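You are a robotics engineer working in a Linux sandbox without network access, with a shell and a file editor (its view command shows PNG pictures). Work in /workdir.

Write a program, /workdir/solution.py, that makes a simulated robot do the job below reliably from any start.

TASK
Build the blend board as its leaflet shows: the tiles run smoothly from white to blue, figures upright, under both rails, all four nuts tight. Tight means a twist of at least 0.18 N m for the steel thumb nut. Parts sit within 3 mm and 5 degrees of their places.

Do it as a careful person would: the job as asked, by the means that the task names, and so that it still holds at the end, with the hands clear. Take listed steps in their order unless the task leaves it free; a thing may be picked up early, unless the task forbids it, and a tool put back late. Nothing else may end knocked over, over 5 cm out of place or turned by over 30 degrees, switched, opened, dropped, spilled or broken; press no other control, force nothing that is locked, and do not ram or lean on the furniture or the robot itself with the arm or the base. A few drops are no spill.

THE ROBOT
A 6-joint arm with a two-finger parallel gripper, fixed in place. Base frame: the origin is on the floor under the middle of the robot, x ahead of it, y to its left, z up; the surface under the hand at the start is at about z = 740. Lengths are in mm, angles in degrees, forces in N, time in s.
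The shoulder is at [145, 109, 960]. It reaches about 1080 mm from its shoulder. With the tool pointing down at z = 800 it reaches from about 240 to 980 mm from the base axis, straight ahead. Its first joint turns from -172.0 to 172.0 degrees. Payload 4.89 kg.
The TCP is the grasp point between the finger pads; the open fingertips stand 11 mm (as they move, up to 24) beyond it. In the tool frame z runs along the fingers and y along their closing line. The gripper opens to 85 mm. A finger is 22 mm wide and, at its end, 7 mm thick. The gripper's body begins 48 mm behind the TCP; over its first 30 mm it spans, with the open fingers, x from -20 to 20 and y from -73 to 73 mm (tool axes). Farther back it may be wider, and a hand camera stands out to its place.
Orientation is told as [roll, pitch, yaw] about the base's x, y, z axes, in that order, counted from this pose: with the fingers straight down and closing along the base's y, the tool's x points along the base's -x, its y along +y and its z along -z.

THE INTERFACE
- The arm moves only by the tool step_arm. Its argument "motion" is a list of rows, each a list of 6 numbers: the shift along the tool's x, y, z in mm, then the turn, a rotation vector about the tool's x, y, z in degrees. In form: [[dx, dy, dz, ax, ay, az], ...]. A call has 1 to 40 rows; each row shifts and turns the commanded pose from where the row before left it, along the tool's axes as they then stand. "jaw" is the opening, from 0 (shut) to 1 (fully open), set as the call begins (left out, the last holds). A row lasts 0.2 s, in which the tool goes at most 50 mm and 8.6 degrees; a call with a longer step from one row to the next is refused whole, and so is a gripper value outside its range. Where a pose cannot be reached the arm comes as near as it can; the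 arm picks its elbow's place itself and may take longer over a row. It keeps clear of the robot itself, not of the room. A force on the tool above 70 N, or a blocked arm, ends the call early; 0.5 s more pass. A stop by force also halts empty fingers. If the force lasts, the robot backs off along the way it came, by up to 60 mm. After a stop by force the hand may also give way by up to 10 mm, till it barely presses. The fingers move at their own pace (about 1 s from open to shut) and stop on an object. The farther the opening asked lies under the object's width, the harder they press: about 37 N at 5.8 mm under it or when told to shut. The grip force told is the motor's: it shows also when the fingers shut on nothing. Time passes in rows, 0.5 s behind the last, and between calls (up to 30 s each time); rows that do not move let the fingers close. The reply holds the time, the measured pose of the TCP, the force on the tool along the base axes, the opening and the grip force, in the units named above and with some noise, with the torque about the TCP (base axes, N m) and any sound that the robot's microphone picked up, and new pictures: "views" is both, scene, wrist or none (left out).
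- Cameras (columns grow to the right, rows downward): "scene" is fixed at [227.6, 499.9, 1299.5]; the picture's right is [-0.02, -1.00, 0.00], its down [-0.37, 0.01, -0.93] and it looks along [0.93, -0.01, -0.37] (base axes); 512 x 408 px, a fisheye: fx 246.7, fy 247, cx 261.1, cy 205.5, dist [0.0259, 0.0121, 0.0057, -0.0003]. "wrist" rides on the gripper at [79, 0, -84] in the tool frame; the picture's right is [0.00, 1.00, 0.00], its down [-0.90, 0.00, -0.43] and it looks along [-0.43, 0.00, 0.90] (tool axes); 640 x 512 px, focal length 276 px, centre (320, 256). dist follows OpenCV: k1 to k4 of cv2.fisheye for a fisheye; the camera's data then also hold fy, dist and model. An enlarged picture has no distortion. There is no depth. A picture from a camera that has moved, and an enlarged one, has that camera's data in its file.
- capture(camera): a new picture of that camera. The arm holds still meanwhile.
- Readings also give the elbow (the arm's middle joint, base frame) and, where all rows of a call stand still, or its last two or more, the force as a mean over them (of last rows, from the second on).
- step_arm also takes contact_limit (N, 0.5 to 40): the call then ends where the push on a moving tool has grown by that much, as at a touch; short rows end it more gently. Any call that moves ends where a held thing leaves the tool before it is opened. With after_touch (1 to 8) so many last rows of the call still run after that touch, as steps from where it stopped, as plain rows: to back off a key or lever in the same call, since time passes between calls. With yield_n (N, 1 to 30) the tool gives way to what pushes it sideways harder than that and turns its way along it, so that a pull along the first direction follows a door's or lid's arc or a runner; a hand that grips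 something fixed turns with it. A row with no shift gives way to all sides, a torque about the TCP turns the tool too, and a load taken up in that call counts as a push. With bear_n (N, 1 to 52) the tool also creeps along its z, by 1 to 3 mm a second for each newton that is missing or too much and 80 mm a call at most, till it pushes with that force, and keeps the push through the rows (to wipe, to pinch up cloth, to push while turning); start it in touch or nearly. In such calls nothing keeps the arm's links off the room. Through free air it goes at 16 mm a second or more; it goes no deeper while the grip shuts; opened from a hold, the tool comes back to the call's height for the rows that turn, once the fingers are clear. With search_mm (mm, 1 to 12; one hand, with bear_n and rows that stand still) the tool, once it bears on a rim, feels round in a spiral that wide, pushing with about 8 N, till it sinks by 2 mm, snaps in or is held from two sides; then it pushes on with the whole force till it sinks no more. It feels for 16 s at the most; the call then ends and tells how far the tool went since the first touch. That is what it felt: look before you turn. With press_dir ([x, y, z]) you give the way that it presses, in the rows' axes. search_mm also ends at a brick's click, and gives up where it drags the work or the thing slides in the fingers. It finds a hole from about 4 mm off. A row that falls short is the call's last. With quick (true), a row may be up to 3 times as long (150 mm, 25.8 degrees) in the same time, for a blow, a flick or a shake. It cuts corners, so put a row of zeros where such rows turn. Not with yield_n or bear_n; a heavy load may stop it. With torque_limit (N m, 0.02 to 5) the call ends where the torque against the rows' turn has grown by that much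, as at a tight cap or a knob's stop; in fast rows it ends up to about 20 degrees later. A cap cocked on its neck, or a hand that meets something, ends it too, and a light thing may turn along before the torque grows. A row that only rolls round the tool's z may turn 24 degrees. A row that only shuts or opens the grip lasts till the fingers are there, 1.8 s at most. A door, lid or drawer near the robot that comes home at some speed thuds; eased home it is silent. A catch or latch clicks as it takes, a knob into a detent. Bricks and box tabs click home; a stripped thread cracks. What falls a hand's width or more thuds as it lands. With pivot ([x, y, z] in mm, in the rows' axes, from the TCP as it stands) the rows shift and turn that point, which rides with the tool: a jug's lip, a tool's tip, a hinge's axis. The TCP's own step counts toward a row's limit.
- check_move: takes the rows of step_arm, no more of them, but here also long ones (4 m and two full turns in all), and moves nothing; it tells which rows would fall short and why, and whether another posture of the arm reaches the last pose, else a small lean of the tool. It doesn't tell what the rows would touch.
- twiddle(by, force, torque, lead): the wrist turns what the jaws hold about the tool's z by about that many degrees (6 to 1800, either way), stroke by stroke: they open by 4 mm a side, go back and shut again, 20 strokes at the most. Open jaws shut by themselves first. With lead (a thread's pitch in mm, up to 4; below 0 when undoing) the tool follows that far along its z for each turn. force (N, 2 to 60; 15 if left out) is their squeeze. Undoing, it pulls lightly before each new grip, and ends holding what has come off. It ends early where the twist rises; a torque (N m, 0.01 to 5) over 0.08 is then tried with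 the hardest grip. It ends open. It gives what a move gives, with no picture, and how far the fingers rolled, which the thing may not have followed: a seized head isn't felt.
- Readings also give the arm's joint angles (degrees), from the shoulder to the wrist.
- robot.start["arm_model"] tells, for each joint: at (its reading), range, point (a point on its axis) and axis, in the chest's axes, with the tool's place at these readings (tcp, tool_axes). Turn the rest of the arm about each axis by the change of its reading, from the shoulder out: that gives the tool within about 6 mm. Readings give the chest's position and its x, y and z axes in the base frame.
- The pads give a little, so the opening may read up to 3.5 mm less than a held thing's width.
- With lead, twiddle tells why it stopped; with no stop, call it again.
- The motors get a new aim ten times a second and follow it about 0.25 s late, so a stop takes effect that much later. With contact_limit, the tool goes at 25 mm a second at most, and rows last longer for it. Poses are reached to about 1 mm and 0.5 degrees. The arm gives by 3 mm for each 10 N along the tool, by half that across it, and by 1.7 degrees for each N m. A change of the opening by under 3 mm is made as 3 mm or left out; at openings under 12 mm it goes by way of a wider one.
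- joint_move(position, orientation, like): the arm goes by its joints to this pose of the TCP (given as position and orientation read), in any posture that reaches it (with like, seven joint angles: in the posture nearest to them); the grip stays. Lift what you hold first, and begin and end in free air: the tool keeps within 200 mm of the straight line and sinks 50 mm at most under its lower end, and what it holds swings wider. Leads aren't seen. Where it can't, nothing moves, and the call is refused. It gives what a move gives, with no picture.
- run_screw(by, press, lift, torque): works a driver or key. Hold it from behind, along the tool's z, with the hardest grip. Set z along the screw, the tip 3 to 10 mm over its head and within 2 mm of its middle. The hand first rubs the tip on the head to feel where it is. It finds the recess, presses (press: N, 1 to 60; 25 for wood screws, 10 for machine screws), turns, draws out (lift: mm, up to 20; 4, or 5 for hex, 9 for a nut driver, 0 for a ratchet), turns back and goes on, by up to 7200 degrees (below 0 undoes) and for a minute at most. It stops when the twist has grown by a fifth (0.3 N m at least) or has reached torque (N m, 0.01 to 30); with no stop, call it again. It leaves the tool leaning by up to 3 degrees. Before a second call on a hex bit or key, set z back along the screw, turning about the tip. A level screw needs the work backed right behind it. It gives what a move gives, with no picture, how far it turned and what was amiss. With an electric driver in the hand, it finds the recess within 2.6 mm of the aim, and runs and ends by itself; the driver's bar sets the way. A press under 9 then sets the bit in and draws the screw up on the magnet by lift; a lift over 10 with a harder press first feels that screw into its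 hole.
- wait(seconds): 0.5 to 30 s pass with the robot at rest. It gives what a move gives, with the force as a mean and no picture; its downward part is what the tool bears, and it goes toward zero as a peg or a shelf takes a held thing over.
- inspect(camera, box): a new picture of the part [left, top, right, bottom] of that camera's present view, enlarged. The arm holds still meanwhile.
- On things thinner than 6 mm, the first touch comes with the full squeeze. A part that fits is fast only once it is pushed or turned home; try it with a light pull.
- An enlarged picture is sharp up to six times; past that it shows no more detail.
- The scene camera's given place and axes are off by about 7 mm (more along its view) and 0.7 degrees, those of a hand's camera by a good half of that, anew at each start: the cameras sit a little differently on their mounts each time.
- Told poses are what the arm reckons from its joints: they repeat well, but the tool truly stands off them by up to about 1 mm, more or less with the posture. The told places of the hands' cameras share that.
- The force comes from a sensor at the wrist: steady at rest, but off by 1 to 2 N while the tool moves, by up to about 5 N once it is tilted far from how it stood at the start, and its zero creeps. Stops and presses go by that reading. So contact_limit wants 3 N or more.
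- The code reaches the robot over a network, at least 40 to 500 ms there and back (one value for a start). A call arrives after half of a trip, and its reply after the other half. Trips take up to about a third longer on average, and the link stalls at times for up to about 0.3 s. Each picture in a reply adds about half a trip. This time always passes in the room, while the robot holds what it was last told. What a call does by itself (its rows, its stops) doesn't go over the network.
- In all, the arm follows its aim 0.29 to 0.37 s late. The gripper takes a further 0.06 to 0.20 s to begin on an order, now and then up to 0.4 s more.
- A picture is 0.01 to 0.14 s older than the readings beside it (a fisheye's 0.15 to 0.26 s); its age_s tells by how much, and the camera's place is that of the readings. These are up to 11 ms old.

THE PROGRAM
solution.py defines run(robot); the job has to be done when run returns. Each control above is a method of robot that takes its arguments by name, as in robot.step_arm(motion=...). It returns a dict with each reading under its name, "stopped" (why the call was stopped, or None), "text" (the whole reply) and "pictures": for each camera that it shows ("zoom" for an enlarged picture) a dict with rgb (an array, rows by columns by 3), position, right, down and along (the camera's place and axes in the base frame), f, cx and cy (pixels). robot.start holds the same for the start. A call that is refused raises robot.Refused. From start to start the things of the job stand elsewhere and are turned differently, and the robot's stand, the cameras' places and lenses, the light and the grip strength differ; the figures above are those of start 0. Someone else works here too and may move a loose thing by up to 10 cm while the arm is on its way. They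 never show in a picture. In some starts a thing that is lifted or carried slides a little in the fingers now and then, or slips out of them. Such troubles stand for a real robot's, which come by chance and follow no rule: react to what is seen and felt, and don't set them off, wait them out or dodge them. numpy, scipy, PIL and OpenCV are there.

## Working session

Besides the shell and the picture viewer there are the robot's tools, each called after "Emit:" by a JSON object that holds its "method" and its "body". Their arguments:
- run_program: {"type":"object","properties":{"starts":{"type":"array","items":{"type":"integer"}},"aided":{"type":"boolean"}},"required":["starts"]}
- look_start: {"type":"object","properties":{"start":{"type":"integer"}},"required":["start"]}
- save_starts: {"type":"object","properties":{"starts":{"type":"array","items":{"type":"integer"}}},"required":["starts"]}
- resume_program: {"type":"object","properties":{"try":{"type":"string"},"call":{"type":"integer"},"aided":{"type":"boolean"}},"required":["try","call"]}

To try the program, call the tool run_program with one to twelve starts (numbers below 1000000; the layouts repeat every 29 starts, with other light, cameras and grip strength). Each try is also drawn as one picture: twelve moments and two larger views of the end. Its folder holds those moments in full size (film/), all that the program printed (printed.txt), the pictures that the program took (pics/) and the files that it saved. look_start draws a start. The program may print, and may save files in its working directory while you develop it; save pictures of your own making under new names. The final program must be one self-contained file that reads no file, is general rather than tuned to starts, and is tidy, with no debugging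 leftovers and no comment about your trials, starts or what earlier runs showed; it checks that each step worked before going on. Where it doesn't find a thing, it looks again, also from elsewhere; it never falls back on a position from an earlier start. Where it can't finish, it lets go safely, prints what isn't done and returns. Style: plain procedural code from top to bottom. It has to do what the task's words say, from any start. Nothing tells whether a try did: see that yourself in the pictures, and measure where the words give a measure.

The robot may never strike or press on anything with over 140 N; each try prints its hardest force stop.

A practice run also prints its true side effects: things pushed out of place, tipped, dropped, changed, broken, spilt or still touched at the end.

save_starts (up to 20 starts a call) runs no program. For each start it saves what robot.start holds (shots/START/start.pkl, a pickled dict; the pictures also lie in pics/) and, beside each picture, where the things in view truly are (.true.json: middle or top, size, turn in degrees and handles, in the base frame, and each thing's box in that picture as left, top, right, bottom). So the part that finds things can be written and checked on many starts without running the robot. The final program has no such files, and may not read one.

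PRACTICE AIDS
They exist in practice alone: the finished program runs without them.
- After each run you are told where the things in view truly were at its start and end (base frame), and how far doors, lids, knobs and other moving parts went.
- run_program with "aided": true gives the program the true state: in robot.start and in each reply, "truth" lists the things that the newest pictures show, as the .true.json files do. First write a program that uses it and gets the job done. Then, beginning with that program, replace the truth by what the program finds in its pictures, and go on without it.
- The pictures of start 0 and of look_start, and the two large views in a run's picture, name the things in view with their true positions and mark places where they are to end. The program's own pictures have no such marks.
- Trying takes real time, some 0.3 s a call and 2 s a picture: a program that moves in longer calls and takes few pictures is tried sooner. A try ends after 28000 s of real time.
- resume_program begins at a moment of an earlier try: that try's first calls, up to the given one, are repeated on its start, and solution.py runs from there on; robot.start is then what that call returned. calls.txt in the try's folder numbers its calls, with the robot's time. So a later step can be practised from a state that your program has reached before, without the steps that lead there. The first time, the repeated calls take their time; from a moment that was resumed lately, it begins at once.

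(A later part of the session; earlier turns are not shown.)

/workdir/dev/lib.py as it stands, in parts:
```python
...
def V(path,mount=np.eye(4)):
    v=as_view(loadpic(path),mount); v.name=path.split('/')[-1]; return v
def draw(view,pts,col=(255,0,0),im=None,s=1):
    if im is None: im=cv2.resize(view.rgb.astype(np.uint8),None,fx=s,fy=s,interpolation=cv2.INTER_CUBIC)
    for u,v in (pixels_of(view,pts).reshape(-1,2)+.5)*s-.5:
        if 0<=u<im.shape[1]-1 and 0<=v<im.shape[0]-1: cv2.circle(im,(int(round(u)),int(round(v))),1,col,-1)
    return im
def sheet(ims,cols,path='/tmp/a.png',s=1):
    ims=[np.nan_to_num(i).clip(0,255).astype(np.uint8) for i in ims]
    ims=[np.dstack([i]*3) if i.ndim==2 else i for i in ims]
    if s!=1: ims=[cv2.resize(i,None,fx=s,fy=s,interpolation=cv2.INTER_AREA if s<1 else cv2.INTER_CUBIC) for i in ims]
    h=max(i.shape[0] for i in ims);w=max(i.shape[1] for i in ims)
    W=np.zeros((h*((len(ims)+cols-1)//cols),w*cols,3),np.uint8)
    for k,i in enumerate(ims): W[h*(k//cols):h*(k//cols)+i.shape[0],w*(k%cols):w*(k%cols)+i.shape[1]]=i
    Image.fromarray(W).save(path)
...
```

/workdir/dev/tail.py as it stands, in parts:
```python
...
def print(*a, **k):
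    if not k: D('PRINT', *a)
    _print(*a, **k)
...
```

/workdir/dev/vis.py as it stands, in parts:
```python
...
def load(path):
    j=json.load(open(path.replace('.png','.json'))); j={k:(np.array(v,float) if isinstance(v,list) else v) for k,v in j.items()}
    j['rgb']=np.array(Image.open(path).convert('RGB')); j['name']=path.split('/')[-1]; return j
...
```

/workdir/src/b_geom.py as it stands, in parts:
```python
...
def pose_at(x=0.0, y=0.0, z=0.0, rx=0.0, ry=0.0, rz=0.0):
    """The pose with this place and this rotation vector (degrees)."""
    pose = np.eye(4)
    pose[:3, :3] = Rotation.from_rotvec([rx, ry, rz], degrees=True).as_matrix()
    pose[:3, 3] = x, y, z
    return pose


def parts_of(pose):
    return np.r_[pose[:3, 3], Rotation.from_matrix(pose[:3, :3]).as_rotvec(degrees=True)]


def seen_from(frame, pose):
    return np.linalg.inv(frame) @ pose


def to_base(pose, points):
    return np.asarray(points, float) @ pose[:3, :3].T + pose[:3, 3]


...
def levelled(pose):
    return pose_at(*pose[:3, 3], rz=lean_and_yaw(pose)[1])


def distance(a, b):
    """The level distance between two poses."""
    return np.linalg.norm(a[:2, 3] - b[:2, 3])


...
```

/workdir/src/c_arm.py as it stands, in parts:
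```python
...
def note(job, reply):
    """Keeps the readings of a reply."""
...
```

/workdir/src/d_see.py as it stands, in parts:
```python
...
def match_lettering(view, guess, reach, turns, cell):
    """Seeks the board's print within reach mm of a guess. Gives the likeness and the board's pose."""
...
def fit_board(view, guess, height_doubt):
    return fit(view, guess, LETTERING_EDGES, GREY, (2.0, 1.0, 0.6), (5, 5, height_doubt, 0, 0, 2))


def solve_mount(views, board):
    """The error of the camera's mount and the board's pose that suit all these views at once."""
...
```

```bash
cd /workdir; grep -v " scan" runs/010_start0/log.txt; echo; grep " scan" runs/010_start*/log.txt | grep False | cut -c10-; tail -22 runs/010_start14/log.txt | head -12
```

```text
4/7 leaflet 0.82 [26.8 224 -3.00]
24/43 mount [2.96 7.00 -0.12 0.27 0.36 -0.01] board [807 13.1 762 0.00 0.00 -88] 0.23 11
26/49 leaflet 0.86 [26.8 224 -3.00]
51/73 take tile 5 [290 -161] lean 0.00 w 54 gap 41.1 posture [-37.0 -24.2 268]
55/80  sight [0.93 0.91] [0.12 0.15 -0.06] dz -0.38 miss 0.15
61/96  board [0.45 -0.02 0.57 -0.03] 374 179
63/98  board [0.32 0.48 0.46 0.03] 357 179
64/98  grip [-0.76 -0.83 0.15 0.02 0.28 0.47] 0.82 1
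72/111  dip True 6 [-0.25 0.08 0.59 -0.02 0.33 -0.19] [0.20 -0.20 0.10]
73/116  laid True [0.01 -0.31 0.22 0.22 0.18 0.18] [0.00 -1.50 0.10]
76/121  board [-0.18 -0.06 -0.03 -0.00] 371 179
77/121  SEAT [-0.39 -0.36 -0.75 0.11 -0.39 -0.14]
77/121 take tile 20 [-144 -231] lean 0.00 w 54 gap 15.4 posture [1.62 -26.0 398]
81/127  sight [0.94 0.93] [0.41 -0.07 0.05] dz -1.32 miss 0.06
87/142  board [0.05 -0.37 0.04 0.00] 196 17
89/144  board [0.51 0.55 -0.01 0.02] 231 53
90/144  grip [-0.45 -0.99 -0.28 0.04 0.26 0.13] 0.99 1
96/154  dip True 4 [0.37 0.17 0.41 -0.25 -0.26 -0.13] [-0.30 -0.80 -0.10]
97/159  laid True [0.04 -0.61 0.40 -0.36 -0.24 0.01] [-0.50 0.30 0.20]
100/164  board [-0.17 -0.14 0.05 0.00] 185 12
101/164  SEAT [0.10 -0.54 -0.84 0.07 -0.24 -0.07]
101/164 take tile 35 [282 -28.7] lean 0.00 w 54 gap 28.6 posture [-30.3 -19.7 149]
105/171  sight [0.94 0.94] [0.05 0.24 0.05] dz -0.13 miss 0.24
111/187  board [-0.04 -0.08 0.07 -0.05] 252 72
113/189  board [-4.81 0.20 0.16 0.04] 151 7
114/189  grip [-1.33 -0.87 0.07 0.02 -0.26 -0.00] 1.00 1
119/196  dip False 4 [-0.76 0.62 10.3 0.30 -0.06 -0.09] [0.30 -0.70 1.00]
119/196 PRINT the 35% tile: the tile met the pocket's rim
119/196 SETBACK
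122/207  put down [-240 -195] 0.28
124/211 take tile 35 [-240 -195] lean 0.00 w 54 gap 58 posture [11.7 -80 331]
128/215  sight [0.94 0.94] [0.31 0.04 0.01] dz -1.01 miss 0.05
134/229  board [-10.0 -0.08 0.07 -0.01] 196 26
136/231  board [14.9 0.06 0.09 0.03] 156 1
137/231  grip [0.08 -1.11 0.03 0.06 -0.31 0.23] 1.00 1
142/240  dip True 3 [0.30 0.71 -0.02 -0.13 0.27 -0.10] [0.90 -0.40 -0.20]
143/246  laid True [0.13 -0.62 -0.03 -0.04 0.29 0.01] [-0.30 1.20 0.10]
146/250  board [0.64 0.22 0.12 -0.04] 246 70
147/250  SEAT [-0.46 -0.14 -1.12 0.01 -0.25 -0.16]
147/250 take tile 50 [-286 91] lean 0.00 w 54 gap 35.8 posture [11.1 46.9 43.5]
151/258  sight [0.95 0.94] [-0.13 -0.19 0.01] dz -0.41 miss 0.20
157/274  board [-3.81 -0.34 -0.08 0.03] 351 82
159/276  board [2.91 0.01 0.03 -0.05] 197 14
160/276  grip [0.68 -0.91 -0.36 -0.17 0.35 0.06] 1.00 1
166/286  dip True 4 [0.01 -0.71 0.18 -0.16 0.04 -0.15] [0.90 -0.60 -0.60]
167/291  laid True [-0.47 -0.90 1.02 -0.07 0.15 -0.10] [0.00 0.30 -0.10]
170/296  board [-3.80 0.37 0.13 0.07] 367 114
171/296  SEAT [3.13 -1.07 -1.65 -0.07 0.66 -0.20]
171/296 PRINT the 50% tile: the tile is not flat in its pocket
171/296 SETBACK
171/296 take tile 50 [3.13 -1.07] lean 0.00 w 54 gap 2.73 posture [-9.55 79 178]
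175/300  sight [0.96 0.96] [-0.19 -0.05 -0.03] dz 21.4 miss 0.05
181/312  board [2.88 -0.80 -1.66 -0.02] 425 120
183/315  board [0.44 -0.21 -0.11 -0.04] 233 27
184/315  grip [-0.05 -1.04 0.05 -0.07 0.44 0.07] 1.00 1
189/324  dip True 3 [0.24 -0.10 -0.03 -0.15 0.12 -0.24] [-0.20 -0.30 -0.70]
190/329  laid True [0.34 -0.51 0.28 -0.17 0.24 -0.01] [1.40 0.30 0.90]
193/333  board [-0.36 0.31 -0.38 0.03] 390 105
194/333  SEAT [0.42 -0.43 0.38 0.04 0.68 -0.05]
194/333 take tile 65 [-53 -231] lean 0.00 w 54 gap 59 posture [-8.53 40.1 414]
198/339  sight [0.95 0.95] [-0.08 -0.26 -0.01] dz -0.24 miss 0.26
204/353  board [0.21 -0.23 0.27 0.01] 287 75
206/355  board [-0.42 -0.04 0.16 0.03] 197 21
207/355  grip [0.34 -1.02 -0.49 0.17 0.44 0.04] 1.00 1
214/366  dip True 5 [0.18 0.17 -0.08 -0.04 0.14 -0.05] [0.50 0.10 -1.00]
215/372  laid True [-0.45 0.23 0.50 -0.03 -0.26 -0.11] [0.30 -0.90 -1.10]
218/376  board [-0.12 0.19 0.23 -0.00] 288 70
219/376  SEAT [-0.20 0.29 0.13 -0.04 0.57 -0.12]
219/376 take tile 80 [-149 -320] lean 0.00 w 54 gap 73 posture [2.26 -31.1 485]
223/384  sight [0.96 0.96] [0.04 0.15 -0.02] dz 0.10 miss 0.15
229/399  board [0.33 -0.31 0.17 -0.07] 156 37
231/401  board [0.15 0.35 0.06 -0.03] 164 41
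232/401  grip [0.15 -0.85 0.12 0.19 0.72 -0.15] 1.00 1
235/408  dip True 1 [-0.05 0.71 -0.58 0.05 0.16 0.18] [0.40 0.10 -0.70]
236/413  laid True [0.09 0.21 0.24 0.09 0.32 0.11] [0.70 -0.10 -0.30]
239/418  board [-0.31 -0.03 0.15 0.02] 159 43
240/418  SEAT [0.21 0.00 -0.46 -0.06 0.98 0.18]
240/418 take tile 95 [-252 170] lean 8.00 w 54 gap 31.2 posture [7.99 -12.5 12.6]
244/425  sight [0.97 0.97] [0.02 0.20 0.07] dz 0.12 miss 0.20
251/444  put down [-240 -195] 0.00
253/448 take tile 95 [-240 -195] lean 0.00 w 54 gap 49.4 posture [11.4 -9.21 332]
257/452  sight [0.97 0.97] [0.09 0.08 0.29] dz 0.29 miss 0.08
263/468  board [0.18 -0.18 -0.08 0.08] 299 140
265/470  board [-0.16 0.22 -0.04 0.05] 305 140
266/470  grip [-0.34 -0.68 -0.37 -0.12 0.37 -0.09] 0.96 1
269/476  dip True 1 [-0.25 0.06 0.58 0.04 0.20 0.20] [0.20 -0.20 -0.30]
270/482  laid True [-0.08 -0.09 1.20 0.28 -0.13 -0.17] [0.40 -0.90 0.10]
273/486  board [-0.14 -0.16 -0.02 -0.01] 303 140
274/486  SEAT [-0.14 -0.05 -0.21 0.01 1.09 -0.10]
277/492 END real 425 cpu 22.5

start0/log.txt:32/55  scan nut 0.58 [-179 43.0] None False
start0/log.txt:35/59  scan tile 0.68 [141 4.50] None False
start0/log.txt:41/63  scan nut 0.59 [180 43.0] None False
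start0/log.txt:45/68  scan tile 0.69 [525 -114] None False
start14/log.txt:138/270  scan tile 0.88 [-42.5 7.50] None False
start19/log.txt:31/55  scan tile 0.69 [-93 4.50] None False
start19/log.txt:43/69  scan tile 0.73 [483 -152] None False
start2/log.txt:83/136  scan nut 0.59 [-178 -31.7] None False
129/254  dip True 4 [0.06 0.25 0.48 0.05 -0.18 -0.01] [-0.10 -0.10 0.70]
130/259  laid True [0.35 0.12 2.98 0.09 -0.20 -0.16] [-0.90 1.20 4.40]
133/265  board [-9.17 0.16 0.25 -0.04] 324 110
134/265  SEAT None
134/265 PRINT the 35% tile: the tile is not flat in its pocket
134/265 SETBACK
138/270  scan tile 0.88 [-42.5 7.50] None False
139/270  scan tile 0.87 [-101 6.00] 20 True
140/270  scan tile 0.85 [-151 7.50] 5 True
143/275  scan tile 0.90 [-47.0 3.00] 35 True
143/275 PRINT the 35% tile: there is no way to grip the tile
143/275 SETBACK
```

```bash
cd /workdir; for s in 2 19 14; do echo == $s; grep -E "mount|grip|SEAT" runs/010_start$s/log.txt | grep -v PRINT| cut -d' ' -f2- | paste - - | cut -c1-150; done; grep -h sight runs/010_start*/log.txt | awk '{printf "%s ", $(NF-2)}'; echo;  grep -h " dip" runs/010_start*/log.txt | awk '{printf "%s ", $4}'; grep -h -E "take.*lean [1-9]|tight|TEXT|STOP" runs/010_start*/log.txt
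```

```text
== 2
mount [0.64 0.49 2.73 -0.10 0.11 -0.24] board [764 -142 763 -0.00 -0.00 -91] 0.23 11	 grip [1.44 0.77 0.57 0.24 0.27 0.05] 0.93 1
 SEAT [-0.11 -0.38 -0.54 0.05 -0.44 -0.08]	 grip [0.06 0.12 0.47 0.18 -0.37 0.25] 0.99 1
 SEAT [0.29 -0.38 0.68 0.20 0.52 -0.03]	 grip [-0.12 0.35 -0.07 0.15 -0.27 0.07] 1.00 1
 SEAT [0.14 -0.17 0.71 0.23 0.54 -0.12]	 grip [0.14 0.35 0.15 0.19 0.46 -0.07] 1.00 1
 SEAT [-0.46 0.14 0.76 0.19 0.52 -0.02]	 grip [2.11 0.86 -0.03 0.16 -0.32 0.42] 1.00 1
 SEAT [0.53 0.00 0.24 0.07 -0.38 -0.05]	 grip [0.25 0.42 0.40 0.07 -0.28 0.13] 1.00 1
 SEAT [0.13 0.19 0.60 0.03 -0.95 -0.09]	 grip [0.10 0.43 -0.04 0.07 0.22 0.18] 0.91 1
 SEAT [-0.20 0.04 0.01 0.14 1.02 -0.21]	
== 19
mount [0.18 3.60 0.98 0.20 0.32 0.24] board [864 -120 763 0.00 0.00 -84] 0.25 11	 grip [-0.06 -1.02 0.11 0.15 0.20 -0.07] 1.00 1
 SEAT [-0.26 -0.36 -0.24 0.04 0.70 0.06]	 grip [-1.03 -0.94 -0.07 0.26 -0.41 0.39] 1.00 1
 SEAT [0.08 -0.00 -0.42 0.04 -0.53 0.03]	 grip [-1.72 -0.59 -0.21 -0.01 -0.36 -0.32] 1.00 1
 grip [0.39 -1.09 0.15 0.11 0.29 0.25] 1.00 1	 SEAT [0.02 -0.40 0.73 0.09 0.54 -0.01]
 grip [0.70 -1.22 -0.11 0.15 0.31 -0.14] 1.00 1	 SEAT [0.01 -0.42 0.81 0.14 0.42 0.04]
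 grip [0.87 -1.17 0.24 0.23 0.33 -0.31] 1.00 1	 SEAT [0.63 -0.73 0.13 0.17 0.36 -0.08]
 grip [0.46 -1.30 0.06 0.28 0.32 -0.27] 1.00 1	 SEAT [0.66 0.15 -0.21 0.09 0.76 0.13]
 grip [0.19 -1.10 -3.13 0.02 0.84 -0.05] 0.96 5	 grip [-0.55 -1.11 -0.22 -0.12 0.30 -0.13] 0.96 1
 SEAT [-0.32 -0.55 -0.10 0.10 0.43 -0.14]	
== 14
mount [0.34 -3.41 2.35 0.14 -0.26 0.20] board [721 -310 762 -0.00 -0.00 -136] 0.23 11	 grip [1.78 -0.70 -0.17 -0.10 0.04 -0.15] 1.00 1
 SEAT [0.28 0.09 0.04 0.01 0.54 -0.06]	 grip [0.37 -0.48 0.34 -0.09 0.52 0.05] 0.97 1
 SEAT [0.23 -0.73 -0.29 0.04 -0.53 0.08]	 grip [0.26 -0.63 -0.09 -0.21 -0.20 -0.24] 1.00 1
 SEAT None	
-0.38 -1.32 -0.13 -1.01 -0.41 21.4 -0.24 0.10 0.12 0.29 -0.47 -1.28 0.52 -0.54 -0.08 0.01 -1.37 -1.63 -0.54 -0.44 0.24 -1.62 -0.10 -0.55 0.77 0.39 0.49 -0.13 -0.44 0.15 -0.79 -0.46 
6 4 4 3 4 3 5 1 1 5 3 4 3 4 2 1 4 3 6 2 1 5 5 2 4 3 3 1 240/418 take tile 95 [-252 170] lean 8.00 w 54 gap 31.2 posture [7.99 -12.5 12.6]
74/136 take tile 20 [-366 54] lean 16.0 w 54 gap 40.3 posture [-16.1 -33.1 19.5]
74/126 take tile 20 [-316 217] lean 32.0 w 54 gap 48.7 posture [-0.19 145 23.9]
177/336 take tile 65 [53 168] lean 24.0 w 54 gap 15.2 posture [-19.4 -22.7 32.7]
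```

```bash
cd /workdir; grep -B8 -A2 "95% tile" runs/010_start19/log.txt; cat > dev/t10.py <<'E'
exec(open('dev/lib.py').read())
import pickle,re
def cross(a): return (abs(a[:,3])>.3).sum()
for s in (0,2,19,14):
    r=f'runs/010_start{s}';d=pickle.load(open(r+'/data.pkl','rb'));J=d['job']
    fs=sorted(glob.glob(r+'/pics/*wrist.png'))
    m,b0,_=solve_mount([V(f) for f in fs[2:13]],J['board']);b0=levelled(b0)
    ns=[int(l.split('/')[0]) for l in open(r+'/log.txt') if '  board' in l]
    out=[]
    for n in ns:
        v=V(f'{r}/pics/{n:03d}_wrist.png',J['mount'])
        p,a=fit_board(v,b0,.5);p2,a2=fit_board(v,b0@pose_at(1,.7),.5)
        out.append([*parts_of(seen_from(b0,p))[[0,1,2,5]],cross(a),distance(p,p2)])
    out=np.array(out);g=out[out[:,4]>60]
    print(s,len(g),len(out),'mean',g.mean(0),'sd',g.std(0),'max',abs(g).max(0))
    g=out[out[:,4]<=60];print('   weak mean',g.mean(0),'sd',g.std(0))
E
python3 dev/t10.py
```

```text
238/454  board [-0.46 0.23 0.09 -0.02] 173 49
239/454  SEAT [0.66 0.15 -0.21 0.09 0.76 0.13]
239/454 take tile 95 [-283 28.9] lean 0.00 w 54 gap 43.6 posture [2.17 94 105]
243/461  sight [0.97 0.96] [-0.17 -0.02 -0.12] dz -0.55 miss 0.02
249/477  board [0.07 -0.31 0.02 0.08] 307 139
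251/480  board [-0.09 0.06 -0.05 0.05] 304 140
252/480  grip [0.19 -1.10 -3.13 0.02 0.84 -0.05] 0.96 5
256/487  dip False 2 [-0.50 0.57 3.24 -0.10 0.06 0.15] [-0.10 -0.30 0.90]
256/487 PRINT the 95% tile: the tile met the pocket's rim
256/487 SETBACK
259/496  put down [120 -270] 6.17Traceback (most recent call last):
  File "/workdir/dev/t10.py", line 11, in <module>
    v=V(f'{r}/pics/{n:03d}_wrist.png',J['mount'])
  File "<string>", line 9, in V
  File "<string>", line 6, in loadpic
FileNotFoundError: [Errno 2] No such file or directory: 'runs/010_start0/pics/061_wrist.json'
```

```bash
cd /workdir; ls runs/010_start0/pics | wc -l; ls runs/010_start0/pics | grep png | tr '\n' ' ' | cut -c1-1500; echo; cat > dev/slide.py <<'E'
import pickle,sys,numpy as np
d=pickle.load(open(sys.argv[1]+'/data.pkl','rb'))
for n in range(int(sys.argv[2]),int(sys.argv[3])):
    name,k,r=d['log'][n-1]
    if 'position' not in r: continue
    p=np.array(r['position']);T=[t for t in r.get('truth',[]) if 'board' not in t['name']]
    t=min(T,key=lambda t:np.linalg.norm(t['centre']-p)) if T else None
    print(n,r['t'],p,r['grip_width'],r['grip_force'],r['force'],t and (t['name'][-5:],(t['centre']-p).round(1).tolist()),r.get('sound',''))
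E
python3 dev/slide.py runs/010_start19 244 263
```

```text
198
000_scene.png 000_wrist.png 002_wrist.png 005_wrist.png 008_wrist.png 010_wrist.png 013_wrist.png 015_wrist.png 018_wrist.png 020_wrist.png 023_wrist.png 025_wrist.png 028_wrist.png 030_wrist.png 033_wrist.png 036_wrist.png 037_zoom.png 038_zoom.png 039_zoom.png 040_zoom.png 042_wrist.png 043_zoom.png 045_zoom.png 047_wrist.png 048_zoom.png 049_zoom.png 050_zoom.png 053_wrist.png 054_zoom.png 055_zoom.png 056_zoom.png 058_wrist.png 059_zoom.png 061_zoom.png 062_zoom.png 064_zoom.png 067_zoom.png 075_wrist.png 077_wrist.png 078_zoom.png 093_wrist.png 094_zoom.png 097_zoom.png 099_zoom.png 107_wrist.png 109_wrist.png 110_zoom.png 122_wrist.png 123_zoom.png 126_zoom.png 128_zoom.png 135_wrist.png 138_wrist.png 139_zoom.png 153_zoom.png 155_zoom.png 162_wrist.png 164_wrist.png 165_zoom.png 175_wrist.png 176_zoom.png 179_zoom.png 181_zoom.png 188_wrist.png 190_wrist.png 191_zoom.png 203_wrist.png 204_zoom.png 206_zoom.png 208_zoom.png 215_wrist.png 217_wrist.png 218_zoom.png 228_wrist.png 229_zoom.png 231_zoom.png 233_zoom.png 240_wrist.png 242_wrist.png 243_zoom.png 255_wrist.png 256_zoom.png 258_zoom.png 260_zoom.png 267_wrist.png 269_wrist.png 270_zoom.png 278_wrist.png 279_zoom.png 281_zoom.png 283_zoom.png 295_zoom.png 297_zoom.png 304_wrist.png 306_wrist.png 307_zoom.png 314_wrist.png 315_zoom.png 318_wrist.png 

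244 462.8 [864.5 164.9 789.6] 64.0 0.1 [-0.4, 0.2, 0.6] (' tile', [0.5, -0.9, -40.6]) 
245 466.9 [864.3 165.1 765.5] 64.0 0.0 [0.7, -0.2, 0.7] (' tile', [0.7, -1.1, -16.5]) 
246 469.0 [864.3 165.1 765.7] 54.0 36.2 [0.3, -0.2, 3.1] (' tile', [-0.3, -1.1, -16.7]) 
247 470.6 [863.7 165.  790. ] 54.0 36.4 [-0.1, -0.2, 0.3] (' tile', [0.3, -1.0, -17.0]) 
248 477.2 [ 867.9 -260.1  846.1] 54.0 36.1 [-0.5, -0.3, 0.7] (' tile', [0.1, -0.9, -17.1]) 
250 479.6 [ 876.8 -261.6  816.8] 54.0 35.4 [0.5, 0.2, 0.8] (' tile', [1.2, 1.6, -19.8]) 
253 481.5 [ 878.1 -261.1  816.9] 54.0 35.8 [0.4, -0.3, 1.0] (' tile', [0.9, 1.1, -19.9]) 
254 482.8 [ 877.2 -261.1  817.3] 54.0 36.4 [0.0, -0.2, 0.0] (' tile', [1.8, 1.1, -19.3]) 
255 485.1 [ 877.7 -261.2  802.8] 54.0 36.1 [-0.2, -0.2, 0.4] (' tile', [2.3, 1.2, -25.8]) 
256 487.3 [ 877.8 -261.1  801. ] 54.0 36.6 [-0.1, -0.3, 0.9] (' tile', [2.2, 1.1, -25.0]) 
257 492.3 [ 607.5 -265.3  795.1] 54.0 36.3 [-0.1, -0.4, 1.1] (' tile', [-0.5, -1.7, -26.1]) 
258 494.6 [ 607.5 -265.1  775.3] 54.0 36.5 [0.3, 0.0, 1.2] (' tile', [-0.5, -1.9, -25.3]) 
259 495.9 [ 607.5 -265.1  775. ] 54.0 36.8 [0.0, 0.0, 1.1] (' tile', [-0.5, -1.9, -26.0]) 
260 497.6 [ 607.5 -265.1  775. ] 64.0 0.1 [0.1, 0.0, 1.1] (' tile', [-0.5, -1.9, -26.0]) 
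261 500.4 [ 607.6 -265.1  819.9] 64.0 0.1 [-0.5, 0.0, 0.5] (' tile', [-0.6, -1.9, -70.9]) 
262 501.9 [ 610.4 -295.8  856.4] 84.8 0.0 [-0.6, 0.0, 0.7] (' tile', [-3.4, 28.8, -107.4]) 
```

```bash
cd /workdir; cat >> dev/lib.py <<'E'
import pickle
def load_run(r):
    if not r.startswith('runs'): r=glob.glob(f'/workdir/runs/{r}')[0]
    d=pickle.load(open(r+'/data.pkl','rb'));R=SimpleNamespace(dir=r,log=d['log'],start=d['start'],job=SimpleNamespace(**d['job']))
    fs=sorted(glob.glob(r+'/pics/*.png'),key=lambda f:int(f.split('/')[-1].split('_')[0]))[2:]
    R.pic=dict(zip([i+1 for i,l in enumerate(R.log) if l[0] in('capture','inspect')],fs))
    R.view=lambda n:V(R.pic[max(k for k in R.pic if k<=n)],R.job.mount)
    R.lines=open(r+'/log.txt').read().split('\n')
    def hand(n):
        j=SimpleNamespace();note(j,[l[2] for l in R.log[:n] if 'position' in l[2]][-1]);return j.hand
    R.hand=hand
    return R
E
cat > dev/t10.py <<'E'
exec(open('dev/lib.py').read())
def cross(a): return (abs(a[:,3])>.3).sum()
rng=np.random.default_rng(0)
for s in (0,2,19,14):
    R=load_run(f'010_start{s}')
    m,b0,_=solve_mount([R.view(n) for n in sorted(R.pic)[1:12]],R.job.board);b0=levelled(b0)
    ns=[int(l.split('/')[0]) for l in R.lines if '  board' in l]
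    out=[]
    for n in ns:
        v=R.view(n)
        p,a=fit_board(v,b0,.5)
        g=b0@pose_at(*rng.uniform(-8,8,2),rz=rng.uniform(-1.5,1.5))
        p2,a2=fit_board(v,match_lettering(v,g,12,np.arange(-2,2.1,.5),1.0)[1],.5)
        out.append([*parts_of(seen_from(b0,p))[[0,1,2,5]],cross(a),distance(p,p2),cross(a2)])
    out=np.array(out);g=out[out[:,4]>125]
    print(s,len(g),len(out),'mean',g.mean(0),'sd',g.std(0),'max',abs(g).max(0))
    g=out[out[:,4]<=125];print('   weak mean',g.mean(0),'sd',g.std(0))
    print('   wrong fits: cross',sorted(out[out[:,5]>1,6].astype(int).tolist()))
E
python3 dev/t10.py
```

```text
0 7 26 mean [  0.13   0.02   0.26   0.03 154.29   0.   154.57] sd [ 0.33  0.21  0.4   0.04 21.72  0.   21.43] max [  0.64   0.39   0.82   0.09 179.     0.   179.  ]
   weak mean [-0.03  0.    0.07  0.   49.58  1.23 50.  ] sd [ 0.27  0.16  0.19  0.03 35.56  3.75 35.41]
   wrong fits: cross [2, 4]
2 18 21 mean [  0.11  -0.06   0.19   0.03 203.78   0.   204.06] sd [ 0.15  0.32  0.36  0.05 49.08  0.   49.12] max [  0.41   0.68   0.73   0.11 287.     0.02 287.  ]
   weak mean [ 0.06 -0.17 -0.3   0.07 76.    0.01 75.33] sd [ 0.13  0.03  0.09  0.01 41.82  0.   40.67]
   wrong fits: cross []
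19 11 25 mean [ -0.16  -0.06   0.19   0.04 175.91   0.02 175.73] sd [ 0.22  0.26  0.21  0.08 48.66  0.07 48.12] max [  0.5    0.69   0.45   0.24 288.     0.24 284.  ]
   weak mean [-0.   -0.05  0.01  0.   48.07  0.44 47.57] sd [ 0.2   0.17  0.21  0.03 32.27  1.58 32.22]
   wrong fits: cross [12]
14 3 9 mean [ -0.25   0.05   0.13  -0.1  199.     1.16 199.  ] sd [ 0.1   0.18  0.19  0.11 14.9   1.63 15.58] max [  0.36   0.27   0.4    0.25 211.     3.46 211.  ]
   weak mean [ 0.32  0.17  0.21  0.   44.83  1.57 45.83] sd [ 0.19  0.14  0.17  0.02 40.98  3.5  38.72]
   wrong fits: cross [9, 177]
```

```bash
cd /workdir; grep "  board" runs/010_start14/log.txt; cat > dev/t11.py <<'E'
exec(open('dev/lib.py').read())
def cross(a): return (abs(a[:,3])>.3).sum()
R=load_run(f'010_start14')
m,b0,_=solve_mount([R.view(n) for n in sorted(R.pic)[1:12]],R.job.board);b0=levelled(b0)
ns=[int(l.split('/')[0]) for l in R.lines if '  board' in l];ims=[]
for n in ns:
    v=R.view(n);p,a=fit_board(v,b0,.5)
    l,g=match_lettering(v,b0,12,np.arange(-2,2.1,.5),1.0);p2,a2=fit_board(v,g,.5)
    print(n,cross(a),round(l,2),parts_of(seen_from(b0,g))[[0,1,5]],parts_of(seen_from(b0,p2))[[0,1,2,5]],cross(a2))
    ims.append(draw(v,to_base(p,a[:,:3])))
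sheet(ims,3,s=.6)
E
python3 dev/t11.py
```

```text
59/110  board [-0.26 0.03 -0.06 -0.02] 475 211
61/112  board [-1.29 2.94 0.28 1.17] 301 177
73/136  board [1.12 -2.70 -0.13 -1.18] 443 209
97/195  board [0.75 -0.10 0.10 0.03] 197 19
99/197  board [0.40 0.16 0.46 0.00] 225 43
109/218  board [0.14 -0.14 0.08 -0.03] 198 10
120/240  board [0.13 0.34 0.10 0.06] 259 83
122/243  board [9.39 -0.16 0.10 -0.03] 175 9
133/265  board [-9.17 0.16 0.25 -0.04] 324 110
59 211 0.74 [-1.  0. -0.] [-0.26  0.03 -0.05 -0.02] 211
61 178 0.52 [-1.7   3.98  1.5 ] [-1.57  2.97  0.24  1.15] 177
73 208 0.7 [ 0.  0. -0.] [-0.36  0.27  0.04 -0.02] 208
97 19 0.42 [ 0.  0. -0.] [0.31 0.16 0.1  0.01] 19
99 43 0.5 [ 0.  0. -0.] [0.62 0.3  0.5  0.01] 43
109 10 0.42 [ 2.  0. -0.] [ 0.47 -0.03  0.11 -0.02] 10
120 84 0.54 [-6.  0. -0.] [-6.42  0.3   0.01  0.04] 49
122 0 0.45 [11.  0. -0.] [9.39 0.06 0.1  0.01] 9
133 113 0.64 [ 0.  0. -0.] [ 0.26  0.24  0.37 -0.04] 113
```

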